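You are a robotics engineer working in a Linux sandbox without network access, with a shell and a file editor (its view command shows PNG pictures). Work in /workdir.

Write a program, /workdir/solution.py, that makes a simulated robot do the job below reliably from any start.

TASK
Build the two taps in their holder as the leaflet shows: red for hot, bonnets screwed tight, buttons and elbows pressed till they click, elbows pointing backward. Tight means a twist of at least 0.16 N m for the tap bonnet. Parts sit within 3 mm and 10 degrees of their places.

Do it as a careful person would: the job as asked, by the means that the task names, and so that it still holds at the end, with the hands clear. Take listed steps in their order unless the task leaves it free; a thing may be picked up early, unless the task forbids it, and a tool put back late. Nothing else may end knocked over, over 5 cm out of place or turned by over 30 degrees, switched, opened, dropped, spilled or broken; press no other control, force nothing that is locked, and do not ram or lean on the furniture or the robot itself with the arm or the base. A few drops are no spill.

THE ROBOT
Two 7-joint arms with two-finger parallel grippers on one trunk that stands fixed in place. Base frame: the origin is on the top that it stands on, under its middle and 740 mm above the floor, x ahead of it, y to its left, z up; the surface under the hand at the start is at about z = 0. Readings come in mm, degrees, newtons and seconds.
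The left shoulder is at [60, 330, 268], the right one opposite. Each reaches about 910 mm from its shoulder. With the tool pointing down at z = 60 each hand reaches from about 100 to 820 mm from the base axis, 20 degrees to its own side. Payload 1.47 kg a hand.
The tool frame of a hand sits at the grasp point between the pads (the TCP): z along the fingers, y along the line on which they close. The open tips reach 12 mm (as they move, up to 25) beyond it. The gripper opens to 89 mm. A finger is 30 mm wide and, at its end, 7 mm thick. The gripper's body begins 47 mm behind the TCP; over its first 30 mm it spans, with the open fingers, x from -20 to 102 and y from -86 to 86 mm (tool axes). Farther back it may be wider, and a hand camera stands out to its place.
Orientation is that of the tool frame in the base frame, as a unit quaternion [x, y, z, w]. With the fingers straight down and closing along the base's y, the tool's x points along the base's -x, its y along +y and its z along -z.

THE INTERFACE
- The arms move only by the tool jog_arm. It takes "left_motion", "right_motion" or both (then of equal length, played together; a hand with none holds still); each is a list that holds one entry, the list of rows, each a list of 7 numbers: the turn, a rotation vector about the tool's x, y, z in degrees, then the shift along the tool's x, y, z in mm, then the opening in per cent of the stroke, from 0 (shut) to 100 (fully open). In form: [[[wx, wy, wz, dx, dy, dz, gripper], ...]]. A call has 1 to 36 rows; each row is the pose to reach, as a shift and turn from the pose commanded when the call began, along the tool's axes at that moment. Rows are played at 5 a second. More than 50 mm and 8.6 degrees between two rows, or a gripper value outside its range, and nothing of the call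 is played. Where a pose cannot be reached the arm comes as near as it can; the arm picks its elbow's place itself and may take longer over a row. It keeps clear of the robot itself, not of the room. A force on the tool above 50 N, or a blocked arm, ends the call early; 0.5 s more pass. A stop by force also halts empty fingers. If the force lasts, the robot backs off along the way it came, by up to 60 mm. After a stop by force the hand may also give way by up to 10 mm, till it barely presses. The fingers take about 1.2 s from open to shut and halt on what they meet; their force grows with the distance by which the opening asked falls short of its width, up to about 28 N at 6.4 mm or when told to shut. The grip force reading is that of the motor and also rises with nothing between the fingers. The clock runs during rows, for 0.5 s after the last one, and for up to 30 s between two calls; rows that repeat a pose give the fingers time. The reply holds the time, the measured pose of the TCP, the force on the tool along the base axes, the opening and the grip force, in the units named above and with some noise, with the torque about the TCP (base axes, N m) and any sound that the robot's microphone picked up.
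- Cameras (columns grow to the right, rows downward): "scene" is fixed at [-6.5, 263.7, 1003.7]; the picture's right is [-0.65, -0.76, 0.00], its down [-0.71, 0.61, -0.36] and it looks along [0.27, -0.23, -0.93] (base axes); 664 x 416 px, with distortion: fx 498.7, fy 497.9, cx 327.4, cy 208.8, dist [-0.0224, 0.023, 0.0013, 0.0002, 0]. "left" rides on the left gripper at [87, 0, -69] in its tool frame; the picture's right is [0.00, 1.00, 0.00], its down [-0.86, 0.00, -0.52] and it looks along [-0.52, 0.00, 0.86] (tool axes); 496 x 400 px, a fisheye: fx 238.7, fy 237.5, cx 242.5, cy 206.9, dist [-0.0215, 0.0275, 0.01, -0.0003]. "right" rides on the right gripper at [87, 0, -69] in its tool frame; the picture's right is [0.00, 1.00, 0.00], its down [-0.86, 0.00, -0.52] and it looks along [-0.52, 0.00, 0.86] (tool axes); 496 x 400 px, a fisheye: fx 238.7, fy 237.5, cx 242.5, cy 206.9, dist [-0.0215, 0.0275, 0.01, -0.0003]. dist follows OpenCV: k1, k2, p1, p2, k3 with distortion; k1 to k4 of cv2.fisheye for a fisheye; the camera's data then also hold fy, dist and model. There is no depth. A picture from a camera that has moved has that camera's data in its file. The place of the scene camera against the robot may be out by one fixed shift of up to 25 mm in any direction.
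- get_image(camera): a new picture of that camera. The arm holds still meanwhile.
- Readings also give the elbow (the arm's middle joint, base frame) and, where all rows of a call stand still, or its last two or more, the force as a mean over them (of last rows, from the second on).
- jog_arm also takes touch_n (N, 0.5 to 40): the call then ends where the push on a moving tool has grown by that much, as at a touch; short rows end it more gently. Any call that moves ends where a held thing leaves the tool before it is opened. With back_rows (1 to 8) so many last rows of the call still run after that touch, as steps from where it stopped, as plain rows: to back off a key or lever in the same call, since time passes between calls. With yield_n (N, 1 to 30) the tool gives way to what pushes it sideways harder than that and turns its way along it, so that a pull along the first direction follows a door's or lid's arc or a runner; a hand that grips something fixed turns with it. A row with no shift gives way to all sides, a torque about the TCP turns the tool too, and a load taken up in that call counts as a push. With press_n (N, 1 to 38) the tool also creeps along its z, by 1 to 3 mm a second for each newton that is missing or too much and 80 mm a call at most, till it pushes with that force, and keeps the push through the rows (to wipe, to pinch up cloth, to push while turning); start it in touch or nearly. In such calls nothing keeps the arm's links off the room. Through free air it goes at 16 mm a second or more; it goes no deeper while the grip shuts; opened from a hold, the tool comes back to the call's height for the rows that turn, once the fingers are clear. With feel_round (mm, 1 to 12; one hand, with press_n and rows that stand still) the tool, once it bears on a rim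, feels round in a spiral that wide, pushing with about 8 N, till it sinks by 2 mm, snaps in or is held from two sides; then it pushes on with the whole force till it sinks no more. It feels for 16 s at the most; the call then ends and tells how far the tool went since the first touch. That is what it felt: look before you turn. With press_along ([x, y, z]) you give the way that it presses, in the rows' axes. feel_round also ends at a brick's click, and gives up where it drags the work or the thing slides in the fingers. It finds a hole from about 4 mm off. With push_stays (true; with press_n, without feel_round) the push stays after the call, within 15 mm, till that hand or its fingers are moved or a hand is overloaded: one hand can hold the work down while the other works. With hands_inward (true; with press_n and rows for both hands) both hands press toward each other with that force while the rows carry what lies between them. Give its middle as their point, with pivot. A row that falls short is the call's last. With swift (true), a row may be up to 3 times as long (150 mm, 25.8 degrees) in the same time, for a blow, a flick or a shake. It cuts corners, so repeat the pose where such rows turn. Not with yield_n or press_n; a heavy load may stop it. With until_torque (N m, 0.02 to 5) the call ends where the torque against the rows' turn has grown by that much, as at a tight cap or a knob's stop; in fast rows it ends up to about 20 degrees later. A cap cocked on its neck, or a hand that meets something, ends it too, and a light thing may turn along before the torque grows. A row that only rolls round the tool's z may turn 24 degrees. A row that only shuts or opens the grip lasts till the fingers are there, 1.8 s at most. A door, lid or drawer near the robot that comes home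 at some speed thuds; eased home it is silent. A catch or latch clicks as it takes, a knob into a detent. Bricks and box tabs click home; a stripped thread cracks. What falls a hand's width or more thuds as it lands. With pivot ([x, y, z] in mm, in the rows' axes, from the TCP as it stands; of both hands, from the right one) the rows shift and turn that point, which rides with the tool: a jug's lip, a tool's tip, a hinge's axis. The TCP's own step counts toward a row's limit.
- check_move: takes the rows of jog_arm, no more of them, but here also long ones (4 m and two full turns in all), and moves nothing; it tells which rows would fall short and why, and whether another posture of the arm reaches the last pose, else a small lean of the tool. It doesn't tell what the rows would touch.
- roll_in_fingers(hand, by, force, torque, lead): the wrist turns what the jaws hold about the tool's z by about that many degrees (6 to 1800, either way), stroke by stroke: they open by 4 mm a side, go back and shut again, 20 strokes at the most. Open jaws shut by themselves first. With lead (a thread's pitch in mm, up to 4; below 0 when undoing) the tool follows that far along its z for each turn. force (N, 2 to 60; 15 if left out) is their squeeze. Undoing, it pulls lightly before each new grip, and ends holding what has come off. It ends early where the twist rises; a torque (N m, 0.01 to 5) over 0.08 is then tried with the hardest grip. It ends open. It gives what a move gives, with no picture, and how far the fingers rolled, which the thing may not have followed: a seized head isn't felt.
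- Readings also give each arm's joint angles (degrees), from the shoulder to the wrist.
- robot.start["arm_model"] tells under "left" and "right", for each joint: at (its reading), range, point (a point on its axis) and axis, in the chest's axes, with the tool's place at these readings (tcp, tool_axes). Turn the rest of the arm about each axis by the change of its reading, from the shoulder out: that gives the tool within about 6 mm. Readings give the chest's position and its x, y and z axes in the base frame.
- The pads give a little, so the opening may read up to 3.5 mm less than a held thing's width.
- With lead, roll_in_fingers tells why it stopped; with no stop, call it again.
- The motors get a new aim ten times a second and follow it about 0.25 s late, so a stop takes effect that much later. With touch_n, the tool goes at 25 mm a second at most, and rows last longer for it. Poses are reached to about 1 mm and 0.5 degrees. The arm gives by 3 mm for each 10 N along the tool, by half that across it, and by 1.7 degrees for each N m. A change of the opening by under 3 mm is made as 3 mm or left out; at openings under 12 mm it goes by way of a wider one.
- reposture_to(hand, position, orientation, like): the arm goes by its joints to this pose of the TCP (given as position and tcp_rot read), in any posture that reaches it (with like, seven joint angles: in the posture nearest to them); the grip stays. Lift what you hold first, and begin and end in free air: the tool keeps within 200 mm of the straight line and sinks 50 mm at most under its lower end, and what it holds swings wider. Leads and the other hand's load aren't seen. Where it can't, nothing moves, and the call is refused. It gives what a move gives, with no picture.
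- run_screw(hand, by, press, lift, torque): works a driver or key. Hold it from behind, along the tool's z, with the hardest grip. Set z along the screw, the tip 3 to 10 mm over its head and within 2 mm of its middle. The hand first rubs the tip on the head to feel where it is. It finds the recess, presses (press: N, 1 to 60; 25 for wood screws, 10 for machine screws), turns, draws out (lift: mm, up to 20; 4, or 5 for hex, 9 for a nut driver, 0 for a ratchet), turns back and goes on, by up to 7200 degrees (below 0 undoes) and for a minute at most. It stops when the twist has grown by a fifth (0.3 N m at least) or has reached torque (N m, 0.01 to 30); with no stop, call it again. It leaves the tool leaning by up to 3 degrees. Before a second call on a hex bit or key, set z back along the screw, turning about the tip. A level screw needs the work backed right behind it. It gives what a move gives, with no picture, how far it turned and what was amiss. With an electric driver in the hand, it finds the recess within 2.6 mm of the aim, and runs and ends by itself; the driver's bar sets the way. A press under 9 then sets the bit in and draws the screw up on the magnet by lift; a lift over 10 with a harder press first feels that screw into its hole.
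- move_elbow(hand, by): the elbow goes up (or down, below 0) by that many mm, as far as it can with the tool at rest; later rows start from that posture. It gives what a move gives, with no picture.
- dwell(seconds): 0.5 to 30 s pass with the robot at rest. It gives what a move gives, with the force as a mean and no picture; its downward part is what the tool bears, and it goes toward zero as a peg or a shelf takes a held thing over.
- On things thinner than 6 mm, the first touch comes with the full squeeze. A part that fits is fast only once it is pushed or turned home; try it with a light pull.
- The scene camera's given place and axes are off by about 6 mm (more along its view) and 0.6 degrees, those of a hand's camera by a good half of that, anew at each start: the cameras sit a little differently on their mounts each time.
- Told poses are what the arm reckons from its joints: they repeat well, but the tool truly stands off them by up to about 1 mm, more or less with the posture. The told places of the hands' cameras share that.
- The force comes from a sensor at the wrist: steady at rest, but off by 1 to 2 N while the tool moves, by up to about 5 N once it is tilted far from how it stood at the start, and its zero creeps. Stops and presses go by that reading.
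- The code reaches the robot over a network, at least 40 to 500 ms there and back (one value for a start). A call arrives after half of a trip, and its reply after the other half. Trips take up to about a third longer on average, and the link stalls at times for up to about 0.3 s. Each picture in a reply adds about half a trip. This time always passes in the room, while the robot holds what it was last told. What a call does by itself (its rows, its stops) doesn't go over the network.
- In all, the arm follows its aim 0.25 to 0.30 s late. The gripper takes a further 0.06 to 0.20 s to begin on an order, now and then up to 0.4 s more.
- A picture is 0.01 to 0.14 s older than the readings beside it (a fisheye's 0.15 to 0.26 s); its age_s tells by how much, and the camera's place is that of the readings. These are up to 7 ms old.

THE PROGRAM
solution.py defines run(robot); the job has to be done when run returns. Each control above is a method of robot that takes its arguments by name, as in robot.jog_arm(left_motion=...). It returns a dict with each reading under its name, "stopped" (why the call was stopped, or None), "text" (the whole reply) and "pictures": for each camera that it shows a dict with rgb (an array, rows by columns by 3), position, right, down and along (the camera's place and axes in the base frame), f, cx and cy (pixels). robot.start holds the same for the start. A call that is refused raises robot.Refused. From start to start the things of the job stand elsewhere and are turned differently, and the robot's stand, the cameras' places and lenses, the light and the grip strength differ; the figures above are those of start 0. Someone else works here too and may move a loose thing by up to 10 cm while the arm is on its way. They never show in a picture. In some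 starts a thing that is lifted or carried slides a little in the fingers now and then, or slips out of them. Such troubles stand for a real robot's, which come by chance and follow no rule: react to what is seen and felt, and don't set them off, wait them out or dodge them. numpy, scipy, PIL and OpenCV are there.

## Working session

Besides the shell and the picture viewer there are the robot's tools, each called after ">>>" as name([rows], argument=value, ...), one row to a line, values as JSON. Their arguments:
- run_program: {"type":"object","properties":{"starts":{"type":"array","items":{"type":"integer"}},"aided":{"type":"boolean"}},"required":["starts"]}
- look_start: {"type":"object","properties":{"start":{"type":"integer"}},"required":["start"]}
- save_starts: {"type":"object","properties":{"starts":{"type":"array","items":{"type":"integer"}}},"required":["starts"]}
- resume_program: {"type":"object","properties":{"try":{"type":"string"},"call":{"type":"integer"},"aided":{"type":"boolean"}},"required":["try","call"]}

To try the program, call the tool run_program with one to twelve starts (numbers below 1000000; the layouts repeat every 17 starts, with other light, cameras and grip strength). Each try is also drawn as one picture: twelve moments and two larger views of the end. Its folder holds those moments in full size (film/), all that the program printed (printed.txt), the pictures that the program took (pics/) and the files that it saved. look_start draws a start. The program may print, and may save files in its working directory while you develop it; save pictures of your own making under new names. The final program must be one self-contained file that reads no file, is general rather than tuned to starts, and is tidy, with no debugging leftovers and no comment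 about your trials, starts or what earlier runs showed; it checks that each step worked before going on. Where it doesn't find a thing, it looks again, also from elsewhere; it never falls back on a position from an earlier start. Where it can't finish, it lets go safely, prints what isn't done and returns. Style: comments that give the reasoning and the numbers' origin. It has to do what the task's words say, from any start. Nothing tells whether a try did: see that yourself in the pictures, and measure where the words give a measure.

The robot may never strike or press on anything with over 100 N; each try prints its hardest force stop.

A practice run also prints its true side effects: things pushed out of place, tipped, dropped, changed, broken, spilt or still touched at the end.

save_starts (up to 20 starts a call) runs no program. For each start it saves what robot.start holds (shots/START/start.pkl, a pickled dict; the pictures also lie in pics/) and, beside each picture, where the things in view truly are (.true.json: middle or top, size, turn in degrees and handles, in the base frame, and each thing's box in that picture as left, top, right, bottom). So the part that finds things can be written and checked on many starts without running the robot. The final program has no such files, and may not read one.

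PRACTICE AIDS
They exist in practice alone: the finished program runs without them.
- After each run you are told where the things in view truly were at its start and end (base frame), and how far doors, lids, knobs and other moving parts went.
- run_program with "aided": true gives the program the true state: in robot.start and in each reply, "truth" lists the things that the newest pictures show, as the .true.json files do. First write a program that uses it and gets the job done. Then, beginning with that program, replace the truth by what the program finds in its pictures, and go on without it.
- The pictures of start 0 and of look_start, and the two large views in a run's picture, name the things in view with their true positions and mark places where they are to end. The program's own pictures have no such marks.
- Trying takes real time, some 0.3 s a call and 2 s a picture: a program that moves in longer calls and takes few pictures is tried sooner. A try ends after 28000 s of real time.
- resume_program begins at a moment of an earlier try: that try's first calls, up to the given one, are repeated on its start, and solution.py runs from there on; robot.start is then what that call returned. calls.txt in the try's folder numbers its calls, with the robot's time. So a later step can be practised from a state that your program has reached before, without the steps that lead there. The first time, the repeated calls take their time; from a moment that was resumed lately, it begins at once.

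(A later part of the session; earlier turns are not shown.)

```bash
cd /workdir && cat src/40_parts.py src/50_holder.py src/55_clutter.py
```

```text
# ---------------------------------------------------------------- the parts
#
# All sizes are in mm and were measured in close pictures. The holder's frame lies on the bench midway
# between its sockets, with x pointing backward (away from the labels) and y towards HOT. A part's frame
# lies in the middle of its lower end, with z pointing up when the part is fitted.

SIDES = {"red": 1, "blue": -1}
SPACING = 42.0        # from the middle to each tap
POST = 50.0           # from a tap back to the post that takes its elbow
BOARD = 6.0           # top of the parts board
RAIL = 13.0           # top of the two short rails on it, where the washers lie
PLATE = 10.0          # top of the holder's plate, on which the block's legs come to stand
SOCKET_TOP = 26.0


def rod(radius, low, high, x=0.0, y=0.0):
    """An upright cylinder: its two ends and its radius."""
    return np.array([x, y, low], float), np.array([x, y, high], float), radius


def across(axis):
    """Two unit vectors square to an axis and to each other."""
    first = unit(np.cross(axis, Y if abs(axis[1]) < 0.9 else X))
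    return np.array([first, np.cross(axis, first)])


class Shape:
    """A part as a set of cylinders, with the mouths of its bores and the turns in which it comes to rest."""

    def __init__(self, rods, rests, bores=(), coils=0, bulk=()):
        self.rods, self.coils = rods, coils
        self.cloud = np.concatenate([*bulk] + [placed(pose(np.c_[across(unit(b - a)).T, unit(b - a)], a),
                                                      tube(radius, 0, np.linalg.norm(b - a), 1.0)) for a, b, radius in rods])
        self.middle, self.height = self.cloud.mean(0), self.cloud[:, 2].max()
        self.rests = [pose(R, -(R @ self.middle) * (1, 1, 0) - (self.cloud @ R[2]).min() * Z) for R in rests]
        self.round = all(not a[:2].any() and not b[:2].any() for a, b, _ in rods)
        self.radius = max(radius for _, _, radius in rods)
        rims = []
        for a, b, radius in rods:
            axis = unit(b - a)
            for share in np.linspace(0, 1, max(coils, 2)):
                rims.append(self.rim(a + share * (b - a), axis, radius, 1, 2 * share - 1))
        self.rims = np.concatenate(rims)
        self.mouths = [self.rim(np.array(middle, float), Z, radius, -1, way) for middle, radius, way in bores]

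    @staticmethod
    def rim(middle, axis, radius, outward, upward):
        angle = np.linspace(0, 2 * np.pi, int(2.5 * radius) + 6, endpoint=False)
        out = np.c_[np.cos(angle), np.sin(angle)] @ across(axis)
        return np.stack([middle + radius * out, np.cross(axis, out), outward * out + upward * axis], 1)

    def edges(self, eyes):
        """For each eye: the edge points (place, direction, way out), which lie on the outline and which are in sight."""
        edges = [np.broadcast_to(rim, (len(eyes), *rim.shape)) for rim in (self.rims, *self.mouths)]
        solid = () if self.coils else self.rods
        for a, b, radius in solid:
            axis, count = unit(b - a), int(np.linalg.norm(b - a) / 2.5) + 1
            away = eyes - a - np.outer((eyes - a) @ axis, axis)
            near = np.minimum(radius / (np.linalg.norm(away, axis=1, keepdims=True) + 1e-9), 1)
            for way in (1, -1):
                out = (near * unit(away) + way * np.sqrt(1 - near ** 2) * np.cross(axis, unit(away)))[:, None]
                points = a + (b - a) * (np.arange(count)[:, None] + 0.5) / count + radius * out
                edges.append(np.stack(np.broadcast_arrays(points, axis, out), 2))
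        edges = np.concatenate(edges, 1)
        ray = edges[:, :, 0] + 0.2 * edges[:, :, 2] - eyes[:, None]
        outline, visible = np.ones((2, *ray.shape[:2]), bool)
        for a, b, radius in solid:
            # The stretch of each ray between the cylinder's ends, and the stretch within its wall.
            axis, length = unit(b - a), np.linalg.norm(b - a)
            start, rise = ((eyes - a) @ axis)[:, None], ray @ axis + 1e-9
            ends = np.sort([-start / rise, (length - start) / rise], 0)
            flat, offset = ray @ across(axis).T, ((eyes - a) @ across(axis).T)[:, None]
            square = np.sum(flat ** 2, 2) + 1e-9
            nearest = -np.sum(flat * offset, 2) / square
            half = np.sqrt(np.maximum(nearest ** 2 - (np.sum(offset ** 2, 2) - radius ** 2) / square, 0))
            enter, leave = np.maximum(ends[0], nearest - half), np.minimum(ends[1], nearest + half)
            outline &= enter >= leave
            visible &= enter >= np.minimum(leave, 1)
        return edges, outline, visible


UPRIGHT, LYING, UPSIDE_DOWN = np.eye(3), turn(Y, 90), turn(Y, 180)
TAPS = (SPACING, -SPACING)
SHAPES = {
    "seal": Shape([rod(9, 0, 12)], [UPRIGHT, LYING]),
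    # A plunger lies on the edge of its disc and the end of its stem.
    "plunger": Shape([rod(8.5, 0, 5), rod(3, 5, 46)], [UPRIGHT, turn(Y, 97.5)]),
    "spring": Shape([rod(6, 0.5, 13.5)], [UPRIGHT, LYING], coils=5),
    "washer": Shape([rod(9, 0, 5)], [UPRIGHT, LYING]),
    "bonnet": Shape([rod(17.3, 0, 23.3)], [UPRIGHT, LYING, UPSIDE_DOWN], [((0, 0, 24), 3.5, 1), ((0, 0, 0), 12.5, -1)]),
    "button": Shape([rod(12, 0, 14)], [UPRIGHT, LYING]),
    # An elbow's nozzle points along its x; it lies on its socket and the nozzle's end, either way round.
    "elbow": Shape([rod(10.5, 0, 13), rod(9, 13, 27), (20 * Z, 20 * Z + 26.5 * X, 4.5)],
                   [LYING @ turn(Z, 76), LYING @ turn(Z, -76), UPRIGHT]),
    # The block has two chambers joined by a web, and behind each a post on a leg, joined to it by a pipe.
    "block": Shape([part for y in TAPS for part in (rod(14.3, 18, 44, 0, y), rod(12.5, 44, 56, 0, y),
                                                    rod(9, 24, 39, POST, y), rod(5.5, 39, 50, POST, y))],
                   [UPRIGHT], [((0, y, 56), 9.65, 1) for y in TAPS],
                   bulk=[box((-4, -SPACING, 22), (4, SPACING, 42), 1)] + [
                       cloud for y in TAPS for cloud in (tube(9, 0, 18, 2, (0, y)), tube(4, 0, 24, 2, (POST, y)),
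                                                         box((0, y - 5, 27), (POST, y + 5, 38), 1))]),
    "chamber": Shape([rod(14.3, 18, 44), rod(12.5, 44, 56)], [UPRIGHT], [((0, 0, 56), 9.65, 1)], bulk=[tube(9, 0, 18, 2)]),
}

# ---------------------------------------------------------------- the holder

def holder_edges(sockets):
    edges = []
    for colour, side in SIDES.items():
        middle, drop = np.array([-34, side * SPACING, PLATE + 0.2]), DROPS[colour]
        for way in (1, -1):
            edges.append(line(middle + way * 10 * X - 27 * Y, middle + way * 10 * X + 27 * Y, way * X, drop, 16))
            edges.append(line(middle + way * 27 * Y - 10 * X, middle + way * 27 * Y + 10 * X, way * Y, drop, 6))
        if sockets:
            edges.append(ring(np.array([0, side * SPACING, SOCKET_TOP]), 14.05, BRIGHT, 32))
    return np.concatenate(edges)


def holder_in(shot):
    """The holder's pose from its two labels, 54 by 20 mm each, or None."""
    labels = {colour: [] for colour in SIDES}
    for colour in SIDES:
        for outline in shot.blobs(colour):
            flat = shot.at_height(outline, PLATE)[:, :2].astype(np.float32)
            middle, size, angle = cv2.minAreaRect(flat)
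            if abs(max(size) - 53) < 8 and abs(min(size) - 19) < 6 and shot.holds(outline).all():
                labels[colour].append((np.r_[middle, 0], angle + 90 * (size[1] > size[0])))
    for (hot, hot_angle), (cold, cold_angle) in itertools.product(labels["red"], labels["blue"]):
        across = heading(hot - cold)
        askew = max(abs(wrap(2 * (angle - across))) / 2 for angle in (hot_angle, cold_angle))
        if abs(np.linalg.norm(hot - cold) - 2 * SPACING) < 9 and askew < 12:
            R = turn(Z, across - 90)
            return pose(R, (hot + cold) / 2 + R @ (34, 0, 0))
    return None


def view_of(point, yaw, lean, distance, off):
    """The tool pose whose camera sees the point from a distance, off degrees from the tool's z."""
    R = tool_axes(yaw, lean)
    return pose(R, point - R @ (CAMERA + distance * turn(Y, -off) @ Z))


def calibrate(arm, shots):
    """Fits the camera's mount and the holder's pose, as this arm reckons it, to pictures from all round."""
    sightings = [(shot, holder_in(shot)) for shot in shots]
    sightings = [(shot, T) for shot, T in sightings if T is not None]
    if len(sightings) < 5:
        raise Trouble(f"the {arm.side} camera saw the holder's labels in too few pictures")
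    shots, first = [shot for shot, _ in sightings], sightings[0][1]
    labels = np.array([(-34, SPACING, PLATE), (-34, -SPACING, PLATE)])
    pixels = [shot.project(placed(T, labels)) for shot, T in sightings]
    spread = np.r_[8, 8, 8, 0.5, 0.5, 0.5, 1, 20, 20, 1, 5]
    start = np.zeros(len(spread))

    def place(x, shot):
        x = x + start
        shot.mount(x[:7])
        return shifted(first @ pose(turn(Z, x[10])), x[7:10])

    def label_misses(x):
        poses = [place(x, shot) for shot in shots]
        return np.r_[np.ravel([shot.project(placed(T, labels)) - uv for shot, T, uv in zip(shots, poses, pixels)]), x / spread]

    # The mount may be 10 mm out, too far for edges to find each other, so the labels' middles go first.
    start = optimize.least_squares(label_misses, np.zeros(len(spread)), loss="soft_l1").x
    edges = holder_edges(sockets=True)
    x, agree = adjust(place, lambda eye: edges, spread, shots, (3, 2, 2))
    if agree < 0.6:
        raise Trouble(f"the {arm.side} camera's pictures of the holder do not agree")
    arm.mount, arm.holder = (x + start)[:7], place(x, shots[0])
    return agree


# ---------------------------------------------------------------- what else stands on the bench

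def clutter_in(shots):
    """Points on the edges of whatever stands higher than 35 mm.

    Each picture is cast on one level after another. An edge lies on the level where the other
    pictures show an edge of the same direction at the same place.
    """
    cell, corner, size = 2.5, np.array([-150, -900]), (720, 360)
    levels = np.arange(0, 181, 4.0)
    focal, half = 110, 140
    square = np.stack(np.meshgrid(*[np.arange(-half, half + 1.0)] * 2, indexing="ij"), -1) / focal
    views = []
    for shot in shots:
        # The picture as a plain camera that looks straight down would give it, rows along x, columns along y.
        points = shot.eye + 300 * np.dstack([square, -np.ones(square.shape[:2])])
        light = shot.sample(shot.project(points), cv2.GaussianBlur(shot.light(), (0, 0), 1.2))
        slope = np.dstack(np.gradient(light))
        seen = ndimage.binary_erosion(shot.sees(points), iterations=3)
        slope *= seen[..., None] / np.sqrt(np.sum(slope ** 2, 2, keepdims=True) + 0.03 ** 2)
        views.append((shot.eye, np.dstack([slope, np.sum(slope ** 2, 2), seen]).astype(np.float32)))
    agreement = []
    for z in levels:
        total = np.zeros((*size[::-1], 4), np.float32)
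        for eye, view in views:
            if eye[2] > z + 40:
                zoom = (eye[2] - z) / focal / cell
                x, y = (eye[:2] - corner) / cell - zoom * half
                total += cv2.warpAffine(view, np.array([[zoom, 0, y], [0, zoom, x]]), size)
        count = total[..., 3]
        # The mean product of two pictures' slopes; few pictures count for less.
        pairs = (np.sum(total[..., :2] ** 2, 2) - total[..., 2]) / (count * (count - 1) + 6)
        agreement.append(cv2.GaussianBlur(pairs, (0, 0), 1.0))
    agreement, found = np.array(agreement), []
    for index, (eye, view) in enumerate(views):
        rays = eye[:2] + square[view[..., 2] > 0.5][:, None] * (eye[2] - levels)[:, None]
        i, j = np.moveaxis(np.rint((rays - corner) / cell).astype(int), -1, 0)
        along = agreement[np.arange(len(levels)), i.clip(0, size[1] - 1), j.clip(0, size[0] - 1)]
        best, row = along.argmax(1), np.arange(len(along))
        rival = np.where(np.abs(levels - levels[best, None]) > 20, along, 0).max(1)
        sure = (along[row, best] > np.maximum(0.12, 1.5 * rival)) & (levels[best] > 35) & (i[row, best] < size[1])
        found.append(np.c_[rays[row, best], levels[best], np.full(len(row), index)][sure])
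    found = np.concatenate(found)
    # A point stands only where at least three pictures put it.
    voxels = np.unique(np.c_[np.rint(found[:, :3] / 8), found[:, 3]], axis=0)[:, :3]
    voxels, votes = np.unique(voxels, axis=0, return_counts=True)
    return voxels[votes >= 3] * 8


def leaflet_in(points):
    """The leaflet, a sheet 420 mm wide and 265 high that leans back by 35 degrees, as points on top of it.

    Only its lower part is in view. Also tells which of the points belong to it.
    """
    slope, best = np.tan(np.radians(55)), (0, None, None)
    for yaw in range(-20, 21):
        local = points @ turn(Z, yaw)
        # Cast along the slope on to the bench, the sheet's points gather on its lower edge.
        votes = np.histogram2d(local[:, 0] - local[:, 2] / slope, local[:, 1], (np.arange(300, 702, 2), np.arange(-900, 905, 5)))[0]
        votes = ndimage.gaussian_filter(ndimage.uniform_filter(votes, (3, 82)), 1.5)
        i, j = np.unravel_index(votes.argmax(), votes.shape)
        best = max(best, (votes.max(), yaw, (301 + 2 * i, 5 * j - 900, 0)), key=lambda entry: entry[0])
    if best[1] is None:
        raise Trouble("the leaflet was not found")
    T = pose(turn(Z, best[1])) @ pose(p=best[2])
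    x, y, z = placed(np.linalg.inv(T), points).T
    T = T @ pose(p=np.percentile(y[(np.abs(x - z / slope) < 8) & (np.abs(y) < 245)], (1, 99)).mean() * Y)
    ramp, local = box((-6, -222, 0), (300, 222, 0), 1.5), placed(np.linalg.inv(T), points)
    return (placed(T, ramp + np.minimum(slope * (ramp[:, :1] + 8), 275) * Z),
            (local[:, 0] > -15) & (np.abs(local[:, 1]) < 235))


def filled(points):
    """Points on top of the solid things whose edges were found; a stray point with few neighbours is left out."""
    points = points[spatial.KDTree(points).query_ball_point(points, 17, return_length=True) > 3]
    if not len(points):
        return np.zeros((0, 3))
    low = points.min(0) * (1, 1, 0) - (60, 60, 0)
    cells = ((points - low)[:, :2] / 4).astype(int)
    heights = np.zeros(cells.max(0) + 16, np.float32)
    np.maximum.at(heights, tuple(cells.T), points[:, 2].astype(np.float32) + 4)
    # A lid shows only by its rim, so whatever a disc of 70 mm cannot enter is filled in.
    heights = cv2.morphologyEx(cv2.dilate(heights, np.ones((2, 2))), cv2.MORPH_CLOSE, cv2.getStructuringElement(cv2.MORPH_ELLIPSE, (17, 17)))
    heights = np.kron(heights, np.ones((2, 2)))
    return np.c_[np.argwhere(heights) * 2 - 3, heights[heights > 0]] + low
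```

```bash
cd /workdir && cat src/60_finding.py
```

```text
# ---------------------------------------------------------------- finding the parts

KINDS = {"orange": ["seal"], "brass": ["washer"], "red": ["plunger", "button", "elbow"],
         "blue": ["plunger", "button", "elbow"]}


class Part:
    """A part: its kind, its colour (white or steel if it has no strong one), its pose and how well that fits."""

    def __init__(self, kind, colour, T, score=0.0):
        self.kind, self.colour, self.T, self.score = kind, colour, T, score
        self.shape = SHAPES[kind]

    @property
    def middle(self):
        return placed(self.T, self.shape.middle)

    @property
    def cloud(self):
        return placed(self.T, self.shape.cloud)

    def edges(self, eye, above=-1.0):
        """The edge points that show from an eye: the outline by its colour, and creases by their shading."""
        edges, outline, visible = (array[0] for array in self.shape.edges(eye[None]))
        drops = outline[:, None, None] * np.array(DROPS.get(self.colour, (0, 0, 0)))
        return np.concatenate([edges, drops], 1)[visible & (edges[:, 0, 2] > above)]


def best_views(shots, point, radius, count=6):
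    """The nearest pictures that show all round a point."""
    around = point + radius * np.array([X, -X, Y, -Y, 0.5 * Z, -0.3 * Z])
    shots = sorted(shots, key=lambda shot: np.linalg.norm(shot.eye - point))
    return [shot for shot in shots[:3 * count] if unit(shot.eye - point)[2] > 0.55 and shot.sees(around).all()][:count]


def edge_field(shot, colour, window, zoom):
    """Where a part of the colour may have an edge in a window of a picture, with zoom pixels to the millimetre."""
    if colour in HUES:
        # The colour's strength is scaled to run from 0 to 1; blurred as it is, its edge then has a slope of a quarter.
        strength = np.maximum(cv2.GaussianBlur(shot.rgb[window] / shot.cast, (0, 0), 0.8) @ np.float32(DROPS[colour]), 0)
        most, tint = (cv2.dilate(image, np.ones((7, 7))) for image in (strength, shot.tints([colour], window)))
        return -4 * np.dstack(np.gradient(strength)[::-1]) * (tint / (most + 3))[..., None]
    # White and steel may be lighter or darker than what is behind them, so only an edge's direction counts.
    texture = shot.texture(1.0 if colour == "steel" else 0.6, window)
    field = texture[..., :2] / (texture[..., 2:] + 8 * shot.grain)
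    # Wire glints in spots, which tells a coil from the straight edge of something else.
    return field * np.minimum(shot.spots(1.5 * zoom, window) / 1.5, 1)[..., None] if colour == "steel" else field


def match(kind, colour, poses, views, within, step):
    """Of the poses, each shifted on the level by up to within, the one whose edges the pictures bear out best."""
    shape, steps = SHAPES[kind], np.arange(-within, within + 0.01, step)
    offsets = np.array([(x, y, 0) for x in steps for y in steps if np.hypot(x, y) < within + step])
    scores, counts = np.zeros((len(poses), len(offsets))), np.zeros(len(poses))
    middle = placed(poses, shape.middle[None]).mean((0, 1))
    for shot in views:
        edges, outline, visible = shape.edges(placed(np.linalg.inv(poses), shot.eye[None])[:, 0])
        shows = outline if colour in HUES else visible
        which = np.nonzero(shows)[0]
        uv, _, normal = shot.trace(carried(poses[which], edges[shows]))
        pixels = uv[:, None] + (shot.project(middle + offsets) - shot.project(middle))
        low, high = (np.clip(bound, 0, shot.rgb.shape[1::-1]).astype(int) for bound in (uv.min(0) - 30, uv.max(0) + 30))
        field = edge_field(shot, colour, np.s_[low[1]:high[1], low[0]:high[0]], shot.scale[0] / np.linalg.norm(middle - shot.eye))
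        if colour not in HUES:
            normal = np.c_[normal[:, 0] ** 2 - normal[:, 1] ** 2, 2 * normal[:, 0] * normal[:, 1]]
        fits = np.einsum("ijk,ik->ij", shot.sample(pixels - low, field), normal.astype(np.float32))
        scores += np.add.reduceat(fits, np.searchsorted(which, np.arange(len(poses))))
        counts += shows.sum(1)
    # An edge that is not there counts against the pose, so that a larger shape does not win by its size.
    gain = scores - (0.05 if shape.coils else 0.3) * counts[:, None]
    best, offset = np.unravel_index(gain.argmax(), gain.shape)
    return Part(kind, colour, shifted(poses[best], offsets[offset]), scores[best, offset] / counts[best]), gain.max() / len(views)


def recognise(kinds, colour, place, floors, shots, within=6.0):
    """The part, in one of its resting poses near a place, that fits the pictures best; None if they do not show it."""
    fits = []
    for kind in kinds:
        shape = SHAPES[kind]
        views = best_views(shots, place * (1, 1, 0) + (floors[0] + shape.middle[2]) * Z, shape.radius + 5)
        poses = np.array([pose(turn(Z, yaw), (*place[:2], floor)) @ rest for floor in floors for rest in shape.rests
                          for yaw in ([0] if shape.round and abs(rest[2, 2]) > 0.99 else range(0, 360, 15))])
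        if views:
            fits.append(match(kind, colour, poses, views, within, 1.2))
    return max(fits, key=lambda fit: fit[1])[0] if fits else None


def block_at(chamber, shots):
    """The whole block, given one of its chambers."""
    views = best_views(shots, chamber.middle, 60, 4) or best_views(shots, chamber.middle, 20, 4)
    part = chamber
    for yaws, within in ((range(0, 360, 6), 1.2), (np.arange(-4, 4.1), 2.4)):
        yaws = heading(part.T[:3, 0]) + np.array(yaws)
        poses = np.array([pose(turn(Z, yaw), chamber.T[:3, 3]) @ pose(p=y * Y) for yaw in yaws for y in TAPS])
        halves = [match("block", "white", half, views, within, 1.2) for half in np.array_split(poses, 4)]
        part = max(halves, key=lambda fit: fit[1])[0]
    return part


def refine(part, shots, tilt=0.0, rise=0.0, above=-1.0):
    """Fits a part's pose closely, by its edges above a height on it.

    tilt (degrees) and rise (mm) say how freely it may leave the pose it has.
    """
    middle, start = part.middle, part.T
    if part.shape.coils:
        # Thin wire has no edges to speak of, so the search is repeated in finer steps.
        yaws = [0] if abs(start[2, 2]) > 0.99 else range(-12, 13, 3)
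        poses = np.array([pose(turn(Z, yaw), middle) @ shifted(start, -middle) for yaw in yaws])
        return match(part.kind, part.colour, poses, best_views(shots, middle, 10) or shots, 1.5, 0.3)[0]

    def place(x, shot):
        return pose(turn(x[3:], 1), middle + x[:3]) @ shifted(start, -middle)

    x, agree = adjust(place, lambda eye: part.edges(eye, above), np.array([5, 5, rise, tilt, tilt, 15]) + 0.001, shots, (3, 2, 2))
    return Part(part.kind, part.colour, place(x, None), agree)


def settle(part, shots):
    """A loose part's pose, closely. It lies as it would on a level unless it plainly leans on an edge."""
    free = part
    for _ in range(2):
        free = refine(free, shots, tilt=10, rise=3)
    leaning = np.linalg.norm(rotvec(free.T[:3, :3] @ part.T[:3, :3].T)[:2]) > 8
    level = refine(part, shots, rise=0.5)
    return free if leaning and free.score > level.score + 0.05 else level


def plan_views(shots, low, high, levels):
    """Maps of the bench at some heights, 2 mm to a cell: each strong colour, how spotted it is and how dark."""
    axes = [np.arange(a, b, 2.0) for a, b in zip(low, high)]
    grid = np.stack(np.meshgrid(*axes, [0], indexing="ij"), -1)[:, :, 0]
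    total = np.zeros((len(levels), *grid.shape[:2], 7), np.float32)
    for shot in shots:
        window = tuple(slice(*np.searchsorted(axis, middle + np.array([-1.2, 1.2]) * shot.eye[2]))
                       for axis, middle in zip(axes, shot.eye))
        if grid[window].size:
            light = shot.light()
            images = shot.tints(HUES), np.dstack([shot.spots(3 * shot.scale[0] / shot.eye[2]),
                                                  np.percentile(light[:220], 75) - light, np.ones_like(light)])
            for level, z in zip(total, levels):
                points = grid[window] + z * Z
                uv, weight = shot.project(points), shot.sees(points) * np.clip(unit(shot.eye - points)[..., 2] - 0.6, 0, 1)
                level[window] += weight[..., None] * np.dstack([shot.sample(uv, image) for image in images])
    maps = np.moveaxis(total[..., :-1] / (total[..., -1:] + 0.03), -1, 0)
    return grid, dict(zip((*HUES, "spots", "dark"), maps), seen=total[0, ..., -1] > 0.2)


def board_in(shots, grid, dark):
    """The parts board, a dark rectangle of 220 by 190 mm, or None."""
    # What a disc of 70 mm cannot enter is a part at the board's edge.
    inner = ndimage.distance_transform_edt(ndimage.binary_fill_holes(dark)) > 17
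    labels, count = ndimage.label(inner)
    for label in range(1, count + 1):
        middle, size, angle = cv2.minAreaRect(grid[labels == label][:, :2].astype(np.float32))
        if abs(min(size) + 70 - 190) < 15 and abs(max(size) + 70 - 220) < 15:
            first = pose(turn(Z, angle + 90 * (size[1] > size[0])), (*middle, 0))
            corners = np.array([(110, 95, BOARD), (-110, 95, BOARD), (-110, -95, BOARD), (110, -95, BOARD)])
            edges = np.concatenate([line(a, b, np.cross(unit(b - a), Z), -BRIGHT, 20) for a, b in zip(corners, np.roll(corners, -1, 0))])

            def place(x, shot):
                return first @ pose(turn(Z, x[2]), (*x[:2], 0))

            return place(adjust(place, lambda eye: edges, (5, 5, 3), best_views(shots, first[:3, 3], 20), (4, 2))[0], None)
    return None


class Bench:
    """What is known to stand where."""

    def __init__(self, arms):
        # The post between the arms with its bracket, and the arms' feet with their flanges and plugs.
        self.fixed = [tube(50, 600, 600, 1.5), box((0, -35, 125), (75, 35, 125), 1.5)]
        self.fixed += [cloud + arm.foot for arm in arms for cloud in (
            tube(65, 22, 22, 1.5), tube(50, 200, 200, 1.5), box((-100, -40, 70), (-45, 40, 70), 1.5))]
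        self.holder = self.board = None
        self.clutter, self.rails = [], []
        self.loose, self.fitted = [], []
        self.specks = []   # small grey things: pegs on the board, or springs that were not seen well enough

    def room(self, without=None):
        clouds = self.fixed + self.clutter + self.rails
        clouds += [part.cloud for part in self.loose + self.fitted if part is not without]
        clouds += [tube(3, 10, 10, 1) + speck.T[:3, 3] for speck in self.specks if speck is not without]
        if self.holder is not None:
            # The plate, the tabs by which it is screwed down, and the sockets.
            clouds += [placed(self.holder, cloud) for cloud in (
                box((-49, -84, PLATE), (67, 84, PLATE), 1), box((-12, -104, PLATE), (12, 104, PLATE), 1),
                *(tube(14, SOCKET_TOP, SOCKET_TOP, 1, (0, y)) for y in TAPS))]
        if self.board is not None:
            clouds.append(placed(self.board, box((-110, -95, BOARD), (110, 95, BOARD), 1)))
        return Room(clouds)

    def floors(self, point, margin=12):
        """The heights on which something at a point may stand."""
        heights = [0.0]
        for T, middle, half, top in ((self.board, (0, 0), (110, 95), BOARD), (self.holder, (9, 0), (58, 84), PLATE)):
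            if T is not None:
                inside = (half - np.abs(placed(np.linalg.inv(T), point)[:2] - middle)).min()
                heights = [top] if inside > margin else heights + [top] * int(inside > -margin)
        return heights

    def chart(self, shots):
        """Takes stock of the whole bench. The parts lie within 490 mm to either side of the holder."""
        points = clutter_in(shots)
        leaflet, on_it = leaflet_in(points)
        points = points[~on_it]
        # The pictures end about 630 mm ahead; cartons may stand there.
        self.clutter = [leaflet, filled(points[points[:, 2] > LOOSE_TOP]), box((630, -700, 100), (750, 900, 100), 2)]
        self.scan(shots, np.array([300, self.holder[1, 3], 0]), np.array([340, 490]), close=False)
        # Low edges that belong to no part are clutter too.
        parts = spatial.KDTree(np.concatenate([part.cloud[:, :2] for part in self.loose] + [np.zeros((1, 2))]))
        self.clutter.append(filled(points[parts.query(points[:, :2])[0] > 16]))
        things = spatial.KDTree(np.concatenate(self.clutter)[:, :2])
        self.specks = [speck for speck in self.specks if things.query(speck.middle[:2])[0] > 10]

    def scan(self, shots, middle, half, close):
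        """Looks for loose parts within half (x and y) of a point; what it finds replaces what was known there."""
        grid, maps = plan_views(shots, middle[:2] - half, middle[:2] + half, (7, 20, 56))
        local = placed(np.linalg.inv(self.holder), grid)
        local[..., 1] = np.abs(local[..., 1])
        if self.board is None:
            self.board = board_in(shots, grid, (maps["dark"][0] > 0.4) & (np.abs(local[..., :2] - (9, 0)) > (64, 90)).any(-1))
        # Nothing is looked for at the rim of what was seen, nor behind the robot.
        inner = ndimage.binary_erosion(maps["seen"], iterations=8) & (grid[..., 0] > -10)
        taken = ~maps["seen"] | (np.linalg.norm(local[..., :2] - (0, SPACING), axis=-1) < 16)

        def cells(points):
            return tuple(np.rint((points[..., :2] - grid[0, 0, :2]) / 2).astype(int).clip(0, np.array(taken.shape) - 1).T)

        def take(cloud, margin):
            free = np.ones_like(taken)
            free[cells(cloud)] = False
            taken[ndimage.distance_transform_edt(free) <= margin / 2] = True

        def peaks(level, least):
            spots = maps["spots"][level]
            top = (spots == ndimage.maximum_filter(spots, 7)) & (spots > least) & inner & ~taken
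            return grid[top][np.argsort(-spots[top])]

        take(np.concatenate(self.fixed + self.clutter + [part.cloud for part in self.fitted]), 3)
        label = (np.abs(local[..., :2] - (-34, SPACING)) < (14, 31)).all(-1)
        found = []
        for colour, kinds in KINDS.items():
            labels, count = ndimage.label((maps[colour][:2].max(0) > 0.5) & ~taken & ~(label & (colour in SIDES)))
            for patch in (labels == k + 1 for k in range(count)):
                # The smallest part, a washer on its edge, covers 90 square mm; an elbow, blurred by its height, 1300.
                if 12 < patch.sum() < 400 and inner[patch].any():
                    place = grid[patch].mean(0)
                    part = recognise(kinds, colour, place, self.floors(place) + [RAIL] * (colour == "brass"), shots)
                    if part is not None and part.score > 0.35:
                        found.append(part)
        if self.board is not None and not self.rails:
            self.rails = [placed(pose(self.board[:3, :3], part.middle * (1, 1, 0)), box((-14, -4, RAIL), (14, 4, RAIL), 1))
                          for part in found if part.kind == "washer" and part.T[2, 3] > PLATE + 1]
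        for cloud in [part.cloud for part in found] + self.rails:
            take(cloud, 5)
        # The labels' letters, the screws in the tabs and the corners of plate and board make spots too.
        taken |= label | (np.linalg.norm(local[..., :2] - (0, 97), axis=-1) < 14)
        take(placed(self.holder, np.array([(x, y, 0) for x in (-49, 67) for y in (-84, 84)])), 6)
        if self.board is not None:
            take(placed(self.board, np.array([(x, y, 0) for x in (-110, 110) for y in (-95, 95)])), 6)
        if not self.fitted:
            chambers = [recognise(["chamber"], "white", place, self.floors(place), shots, 12) for place in peaks(2, 2.5)[:25]]
            chambers = sorted((part for part in chambers if part is not None and part.score > 0.45), key=lambda part: -part.score)
            blocks = [block_at(chamber, shots) for chamber in chambers[:2]]
            if blocks and max(block.score for block in blocks) > 0.35:
                found.append(max(blocks, key=lambda block: block.score))
                take(found[-1].cloud, 8)
        for place in peaks(1, 2.5):
            if not taken[cells(place)]:
                part = recognise(["bonnet"], "white", place, self.floors(place), shots, 12)
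                if part is not None and part.score > 0.5 and not taken[cells(part.middle)]:
                    found.append(part)
                    take(part.cloud, 6)
        specks = []
        for place in peaks(0, 1.8):
            part = None if taken[cells(place)] else recognise(["spring"], "steel", place, self.floors(place), shots, 3.6)
            if part is not None and part.score > 0.3:
                found.append(part)
                take(part.cloud, 4)
            elif part is not None:
                # From afar a spring on the grey bench is no more than a speck; on the dark board it stands out.
                likely = not close and max(self.floors(place, 0)) == 0
                specks.append(Part("spring", "steel", pose(p=place + max(self.floors(place, 0)) * Z),
                                   likely * (part.score + 0.1 * maps["spots"][0][cells(place)])))

        def unseen(parts):
            return [part for part in parts if not inner[cells(part.middle)]
                    and all(np.linalg.norm((part.middle - new.middle)[:2]) > 15 for new in found)]

        self.loose, self.specks = unseen(self.loose) + found, unseen(self.specks) + specks
```

```bash
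cd /workdir && cat src/65_grasp.py src/70_survey.py; cat t3.py; cat ex.py
```

```text
# ---------------------------------------------------------------- choosing a grip

# The stretch of its axis on which the pads take a part, and its width there. The block goes by its web.
GRIPS = {"block": (26, 42, 8), "seal": (0.5, 11.5, 18), "plunger": (8, 45, 6), "spring": (0, 14, 13), "washer": (0, 5, 18),
         "bonnet": (2, 22, 34.5), "button": (0.5, 13.5, 24), "elbow": (0.5, 13, 21)}
# Heights of a part's lower end over the holder's foot: where it enters or is entered, where it comes to rest
# by its weight, and the highest at which it is guided well enough to be let go.
SEATS = {"block": (26, 10, 12), "seal": (66, 38, 63), "plunger": (66, 50, 58), "spring": (96, 55, 84),
         "washer": (96, 69.5, 84), "bonnet": (77, 64, 66.5), "button": (96, 89, 91), "elbow": (60, 51.5, 56)}
STANDOFF = 30.0   # the open fingers come and go along their own direction for this far


class Grip:
    """A way to hold a part: its pose in the tool frame, and the opening that the fingers need round it."""

    def __init__(self, part, held, spare, worth=0.0):
        self.part, self.held, self.worth = part, held, worth
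        self.width = GRIPS[part.kind][2]
        self.open = self.width + spare

    @property
    def pick(self):
        return self.part.T @ np.linalg.inv(self.held)

    def tool_for(self, T):
        """Where the tool stands when the part has the pose, or the poses, T."""
        return T @ np.linalg.inv(self.held)


def standing_off(T):
    return T @ pose(p=-STANDOFF * Z)


def leaning(T):
    return np.degrees(np.arccos(np.clip(-T[..., 2, 2], -1, 1)))


def grips(part, seat, room, leans, spare):
    """Ways to hold a part that leave the fingers room both where it lies and at its seat.

    The fingers close square to the part's axis, from any side and with any lean. A lying part is
    taken by a corner of the pads and goes in with the hand leaning the other way.
    """
    low, high, width = GRIPS[part.kind]
    _, rest, highest = SEATS[part.kind]
    tip, middle = reach(width), (low + high) / 2 * Z
    fingers, shut = finger_points(width, width + spare), finger_points(width)
    # Where the middle of the stretch may lie on the pads.
    grid = np.array([(x, 0, tip - z) for x in np.arange(-18, 18.1, 1) for z in np.arange(-6, 15.1, 0.5)])
    stretch = np.arange(low + 0.125, high, 0.25) - middle[2]

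    def headrooms(points, R, origin, spots):
        """Headrooms of the fingers for all spots; raising the hand only adds to them, so few need looking up."""
        level = unit(np.cross(R[:, 1], Z))
        shifts = -spots @ R.T
        used, which = np.unique(np.rint(shifts @ level), return_inverse=True)
        return room.headrooms(points @ R.T + origin + used[:, None, None] * level)[which] + shifts[:, 2:]

    yaws = (90, -90) if part.kind == "block" else heading(part.T[2, :3]) + np.arange(0, 360, 15)
    found = []
    for lean in leans:
        axes = [R for R in (tool_axes(yaw, lean) for yaw in yaws)
                if leaning(part.T[:3, :3] @ R) < 62 and abs(part.T[2, :3] @ R[:, 1]) < 0.2]
        if not axes:
            continue
        on_pad = grid[:, None] + stretch[:, None] * axes[0][2]
        overlap = 0.25 * ((np.abs(on_pad[..., 0]) < PAD - 0.5) & (on_pad[..., 2] < tip)).sum(1)
        hold = 3 * np.minimum(overlap / min(high - low - 1, 14), 1) ** 0.5 - np.abs(grid[:, 0]) / 30
        # How low the part gets at its seat before the fingers meet something, from the best side.
        lowest = np.min([0.5 - headrooms(shut, seat[:3, :3] @ tool_axes(yaw, lean), seat[:3, 3] + middle, grid)[:, 0]
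                         for yaw in range(0, 360, 45)], 0)
        hold -= 0.7 * np.clip((lowest - rest) / (highest - rest), 0, 1) ** 6
        good = (overlap >= min(3.9, 0.55 * (high - low))) & (lowest <= highest)
        spots, hold = grid[good], hold[good]
        for R in axes if good.any() else ():
            # Nothing of the part that is wider than the grip may be in the fingers' way.
            wide = (part.shape.cloud - middle) @ R
            wide = wide[(np.abs(wide[:, 1]) > width / 2 + 1) & (np.abs(wide[:, 1]) < width / 2 + spare / 2 + 15)]
            wide = np.unique(np.rint(wide * (1, 0, 1)), axis=0) + spots[:, None]
            free = ~((np.abs(wide[..., 0]) < PAD + 2) & (wide[..., 2] < tip + 2)).any(1)
            rooms = headrooms(fingers, part.T[:3, :3] @ R, placed(part.T, middle), spots)
            margin = room.widest(rooms, 1.2)
            worth = np.where(free & (margin >= 2), hold + np.minimum(margin, 8) / 8 + np.minimum(rooms[:, 1], 3) / 3, 0)
            if worth.max() > 0:
                held = pose(R.T, spots[worth.argmax()] - middle @ R)
                found.append(Grip(part, held, spare, worth.max() - (abs(lean) / 90) ** 2 - abs(lean) / 90))
    return found


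def merits(arm, poses, width, room):
    """For tool poses: a merit for the hand's room and the arm's posture that is above 0 where they will do, and the posture."""
    margin = room.elbowroom(placed(poses, hand_points(width)), 4)
    q, merit = np.zeros((len(poses), 7)), np.full(len(poses), -np.inf)
    fits = margin >= 3
    if fits.any():
        q[fits], merit[fits] = arm.postures(poses[fits], room)
        # The hand also has to get there from above.
        merit[fits] = np.minimum(merit[fits], arm.postures(pose(p=70 * Z) @ poses[fits], room)[1])
    return np.where(merit > 0, merit + np.minimum(margin, 25) / 25, -np.inf), q


def release_heights(grip, seats, room):
    """For each way of turning the part on its seat, the lowest that it gets before the fingers meet something."""
    tools = grip.tool_for(seats)
    fingers = np.r_[finger_points(grip.width, grip.open), finger_points(grip.open) - STANDOFF / 2 * Z]
    return np.maximum(SEATS[grip.part.kind][1], 0.5 - room.headroom(placed(tools, fingers), 1))


def best_seating(arm, grip, seat, room, q_from):
    """The best turn of the held part on its seat, as (worth, the part's pose when it is let go); None if there is none."""
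    kind = grip.part.kind
    _, rest, highest = SEATS[kind]
    spins = np.array([0] if kind == "block" else range(-180, 180, 15))
    seats = np.array([seat @ pose(turn(Z, spin)) for spin in spins])
    heights = release_heights(grip, seats, room)
    seats[:, 2, 3] += heights
    seats, spins, heights = (array[heights <= highest] for array in (seats, spins, heights))
    if not len(seats):
        return None
    merit, q = merits(arm, grip.tool_for(seats), grip.open, room)
    # An elbow that is set on askew has to be turned afterwards.
    worth = merit - (heights - rest) / (highest - rest) - np.abs(q[:, 6] - q_from[6]) / 400 - (kind == "elbow") * (spins != 0) * 0.7
    return (worth.max(), seats[worth.argmax()]) if np.isfinite(worth.max()) else None


def plan(part, seat, arms, bench, like=None):
    """The arm and the grip that suit a part and its seat best; with like, the hand's turn stays near that one."""
    room, whole = bench.room(without=part), bench.room()
    # A grip straight along the part's axis is the surest; where there is little room the fingers open less.
    for leans, spare in (((0,), 14), (range(-90, 91, 10), 14), (range(-90, 91, 10), 8)):
        ways, choices = grips(part, seat, room, leans, spare), []
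        if not ways:
            continue
        picks = np.array([grip.pick for grip in ways])
        clear = whole.elbowroom(placed(standing_off(picks), finger_points(ways[0].open)), 2) >= 1
        for arm in arms:
            merit, q = merits(arm, picks, ways[0].open, room)
            merit -= np.linalg.norm(picks[:, :2, 3] - arm.foot[:2], axis=1) / 1000
            if like is not None:
                merit -= np.linalg.norm(rotvec(like.T @ picks[:, :3, :3]), axis=1) / 100
            choices += [(grip.worth + merit[k], arm, grip, q[k]) for k, grip in enumerate(ways) if clear[k] and np.isfinite(merit[k])]
        choices.sort(key=lambda choice: -choice[0])
        plans, tried = [], set()
        for worth, arm, grip, q in choices:
            # For a round part the seat looks the same from each side, so one grip of each lean tells for all.
            sort = arm.side, round(grip.held[0, 2], 1), 0 if part.shape.round else round(grip.held[1, 0], 1)
            if sort not in tried and (not plans or worth > max(plans, key=lambda plan: plan[0])[0] - 1.5):
                tried.add(sort)
                seating = best_seating(arm, grip, seat, room, q)
                if seating:
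                    plans.append((worth + seating[0], arm, grip))
        if plans:
            return max(plans, key=lambda plan: plan[0])[1:]
    raise Trouble(f"no way was found to take the {part.kind} to its place")


# ---------------------------------------------------------------- looking round

class Cell:
    def __init__(self, robot):
        self.arms = [Arm(robot, side) for side in ("left", "right")]
        for arm, other in (self.arms, self.arms[::-1]):
            arm.other = other
        self.shots = []
        # The post between the arms with its bracket, and the arms' feet with their flanges.
        self.fixed = [tube(50, 598, 600, 2), box((0, -35, 124), (75, 35, 125), 2)]
        self.fixed += [tube(r, z - 1, z, 2, arm.foot[:2]) for arm in self.arms for r, z in ((66, 22), (50, 200))]
        self.room = Room(self.fixed)

    def park(self, arm):
        arm.opening = 0.0
        arm.travel(arm.station(45, 300, 330, 90), self.room)

    def sweep(self, arm, wanted):
        stations = [(bearing, 390, 210, 90) for bearing in range(-52, 53, 13)]
        stations += [(bearing, 270, 210, 270) for bearing in range(91, -72, -18)]
        for T in (arm.station(*station) for station in stations):
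            if wanted(T[1, 3]):
                try:
                    arm.travel(T, self.room)
                    self.shots.append(arm.look())
                except Trouble as trouble:
                    print("skipped station", T[:3, 3].round(), trouble)

    def survey(self):
        for arm in self.arms:
            T = arm.station(45, 300, 330, 90)
            arm.opening = 0.0
            arm.reposture(T, arm.inverse(T[None])[0][0])
        for arm in self.arms:
            self.sweep(arm, lambda y: abs(y) < 400)
            self.park(arm)
        seen = [T for T in map(holder_in, self.shots) if T is not None]
        H = min(seen, key=lambda T: sum(np.linalg.norm(T[:3, 3] - other[:3, 3]) for other in seen))
        self.cal = []
        for arm in self.arms:
            middle, shots = placed(H, np.array([-17, 0, 15.0])), []
            for twist, lean, off in ((35, 0, 8), (35, 0, 30), (110, 20, 25), (110, 0, 8), (180, -20, 10), (180, 0, 30),
                                     (250, 0, 8), (325, 20, 25), (325, 0, 8)):
                try:
                    arm.travel(view_of(middle, heading(middle - arm.foot) + arm.sign * twist, lean, 175, off), self.room)
                    shots.append(arm.look())
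                except Trouble as trouble:
                    print("skipped view", twist, lean, off, trouble)
            print(arm.side, len(shots), round(calibrate(arm, shots), 2), arm.holder[:3, 3].round(1))
            self.cal += shots
            self.sweep(arm, lambda y: abs(y) >= 400 and abs(y - H[1, 3]) < 600)
            self.park(arm)
            for shot in self.shots + self.cal:
                if shot.side == arm.side:
                    shot.mount(arm.mount)
from tap import *
import pickle,sys,time,ex
def setup(st):
    B=pickle.load(open(f'v/bench{st}.pkl','rb')); start=pickle.load(open(f'shots/{st%17}/start.pkl','rb'))
    arms=[Arm(ex.R0(start),s) for s in('left','right')]
    for a,o in (arms,arms[::-1]):
        a.other=o; a.pose=a.aim=a.station(45,300,330,90); a.q=a.inverse(a.pose[None])[0][0]; a.holder=B.holder
    return B,arms
REST=dict(block=10,seal=38,plunger=50,spring=55,washer=69.5,bonnet=56,button=88,elbow=50.3)
if __name__=='__main__':
  for st in map(int,sys.argv[1:]):
    B,arms=setup(st); H=B.holder; out=[]; t0=time.time()
    for sp in sorted(B.specks,key=lambda s:-s.score)[:max(0,2-sum(p.kind=='spring' for p in B.loose))]: B.specks.remove(sp); B.loose.append(sp)
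    for kind in SEATS:
        for col in (['red'] if kind=='block' else SIDES):
            c=[p for p in B.loose if p.kind==kind and (p.colour==col or p.colour not in SIDES)]
            if not c: continue
            p=c[0]; seat=H@pose(p=(POST*(kind=='elbow'),SIDES[col]*SPACING*(kind!='block'),0))
            try:
                arm,g=plan(p,seat,arms,B); w,T=best_seating(arm,g,seat,B.room(p),np.zeros(7)); s=placed(g.held,np.mean(GRIPS[kind][:2])*Z)
                lean=lambda T:np.degrees(np.arcsin(T[2,0].clip(-1,1)))
                if abs(g.held[0,2])>.1 or g.worth<3.5 or len(sys.argv)<3: out.append(f"{kind[:4]} {arm.side[0]} w{g.worth:.1f}+{w:.1f} lean{lean(g.pick):.0f}/{lean(g.tool_for(T)):.0f} x{s[0]:.0f} z{s[2]:.0f} rel{T[2,3]:.0f} o{g.open-g.width:.0f}"+(f" spin{heading((np.linalg.inv(H)@T)[:3,0]):.0f}" if kind=='elbow' else ''))
            except Trouble as e: out.append(f'FAIL {kind} {p.middle.round()} up{p.T[2,2]:.1f}')
            B.loose.remove(p); B.fitted.append(Part(kind,p.colour,shifted(seat,(64+4*0 if 0 else REST[kind])*Z)))
    print(st,'%.0fs'%(time.time()-t0),' | '.join(out),flush=True)
import sys,pickle,json,os
from tap import *
np.set_printoptions(precision=2,suppress=True,linewidth=170)
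def things(s):
    th={}
    for c in ['scene','left','right']:
        for t in json.load(open(f'/workdir/shots/{s%17}/pics/000_{c}.true.json'))['things']:
            th.setdefault((t['name'],tuple(t['centre'])),t)
    return list(th.values())
class R0:
    def __init__(s,start): s.start=start
def arms_for(robot,st,state=None):
    start=pickle.load(open(f'/workdir/shots/{st}/start.pkl','rb'))
    arms=[Arm(R0(start),s) for s in ('left','right')]
    for A in arms:
        A.robot=robot
        if A.side+'_position' in robot.start: A.read(robot.start); A.aim=A.pose; A.opening=min(100,A.width/0.888)
    if state:
        d=pickle.load(open(state,'rb'))
        for A in arms: A.mount,A.holder=d[A.side]
    return arms
def say(A,tag=''):
    r=A.reply; H=np.linalg.inv(A.holder)@A.pose if hasattr(A,'holder') else A.pose
    extra=[l for l in r['text'].split('\n') if not l.startswith(('left_','right_','chest','t:','stopped in')) and 'joints allow' not in l]
    print(f"{tag:14s} t{r['t']:.0f} inH",H[:3,3],'w',A.width,'g',r[A.side+'_grasp_force'],'F',A.force,'M',r[A.side+'_wrist_torque'],'stop',(r['stopped'] or '')[:110],'|',' / '.join(extra)[:400])
def grip(A,width):
    A.opening=float(np.clip(width/0.888,0,100)); A.move(A.aim)
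N=[0]
def snap(A,name):
    A.wait(); r=A.robot.get_image(camera=A.side); s=Shot(r['pictures'][A.side],A); s.rgb=s.rgb.astype(np.uint8)
    pickle.dump(s,open(f'{N[0]:02d}_{name}.pkl','wb')); N[0]+=1
    return r.get('truth')
def show(truth,H,*names):
    if not truth: print('no truth'); return
    if isinstance(truth,dict): truth=truth.get('things',truth)
    for t in truth:
        if any(n in t['name'] for n in names):
            p=placed(np.linalg.inv(H),np.array(t['centre'],float))
            if np.hypot(*p[:2])<130: print('    TRUE',t['name'],p,'yaw',t['yaw'],'tilt',t['tilt'],{a:b for a,b in t.items() if a not in('name','centre','size','yaw','tilt','box','foot_top_z')})
def park(A): A.travel(A.station(45,300,330,90),250)
def pick(A,xy,z,yaw,width,lean=0,name=''):
    T=pose(tool_axes(yaw,lean),(*xy,z))
    for k in range(3):
        A.opening=width/0.888
        A.travel(shifted(T,60*Z),170 if k==0 else 0); A.move(T,step=12,touch_n=5)
        grip(A,0); say(A,'gripped'); A.move(shifted(T,60*Z),step=25); say(A,'lifted'); tr=snap(A,'held')
        for t in tr or []:
            if np.hypot(t['centre'][0]-xy[0],t['centre'][1]-xy[1])<40: print('    in hand',t['name'],placed(np.linalg.inv(A.pose),np.array(t['centre'],float)),t['tilt'])
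        if A.width>3: break
def put(A,y,yaw,z0,z1,name,*names,x=0,touch=4,let=30):
    C=A.holder@pose(tool_axes(yaw),(x,y,0))
    A.travel(shifted(C,z0*Z),170); say(A,'over'); show(snap(A,name+'_over'),A.holder,name,*names)
    A.move(shifted(C,z1*Z),step=2,touch_n=touch); say(A,'down'); show(snap(A,name+'_down'),A.holder,name,*names)
    if let:
        grip(A,let); A.move(shifted(A.aim,50*Z)); show(snap(A,name+'_in'),A.holder,name,*names)
def setup(robot):
    arms=[Arm(robot,s) for s in ('left','right')]
    for A in arms:
        A.opening=0; T=A.station(45,300,330,90); A.reposture(T,A.inverse(T[None])[0][0])
    H=None
    for A in arms:
        for b in range(-52,0,13):
            if H is None:
                A.travel(A.station(b,390,210,90),210); H=holder_in(A.look())
        park(A)
    for A in arms:
        c=placed(H,np.array([-17,0,15.])); az=heading(c-A.foot); mine=[]
        for twist,lean,off in ((35,0,8),(35,0,30),(110,20,25),(110,0,8),(180,-20,10),(180,0,30),(250,0,8),(325,20,25),(325,0,8)):
            A.travel(view_of(c,az+A.sign*twist,lean,175,off),120); mine.append(A.look())
        print(A.side,calibrate(A,mine),A.mount,A.holder[:3,3],heading(A.holder[:3,0]))
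        park(A)
    pickle.dump({A.side:(A.mount,A.holder) for A in arms},open('arms.pkl','wb'))
    return arms
def inhand(A,name,tag='held'):
    best=None
    for t in snap(A,tag) or []:
        p=placed(np.linalg.inv(A.pose),np.array(t['centre'],float))
        if name in t['name'] and np.linalg.norm(p)<45: best=p; print('    in hand',tag,t['name'],p,'tilt',t['tilt'],'w',A.width)
    return best
def pick2(A,name,xy,z,yaw,width,lean=0):
    T=pose(tool_axes(yaw,lean),(*xy,z))
    A.opening=width/0.888
    A.travel(shifted(T,80*Z),170)
    c=[np.array(t['centre'][:2],float) for t in snap(A,'hover') or [] if name in t['name']]
    if c:
        c=min(c,key=lambda c:np.linalg.norm(c-xy))
        if name!='block' and 2<np.linalg.norm(c-xy)<110: print('moved',c); T[:2,3]=c; A.move(shifted(T,80*Z))
    A.move(T,step=12,touch_n=5); inhand(A,name,'open')
    grip(A,0); inhand(A,name,'shut'); A.move(shifted(T,60*Z),step=25); inhand(A,name,'lifted')
    if A.width<3: raise Trouble('lost')
def put2(A,name,y,yaw,z0,z1,*names,x=0,touch=4,let=30):
    C=A.holder@pose(tool_axes(yaw),(x,y,0))
    A.travel(shifted(C,z0*Z),170); p=inhand(A,name,'over')
    if p is not None: C=shifted(C,-C[:3,0]*p[0]); A.move(shifted(C,(z0-4)*Z))
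    A.move(shifted(C,z1*Z),step=2,touch_n=touch); say(A,name+' down')
    if let:
        grip(A,let); A.move(shifted(A.aim,50*Z))
    show(snap(A,name+'_in'),A.holder,name,*names)
```

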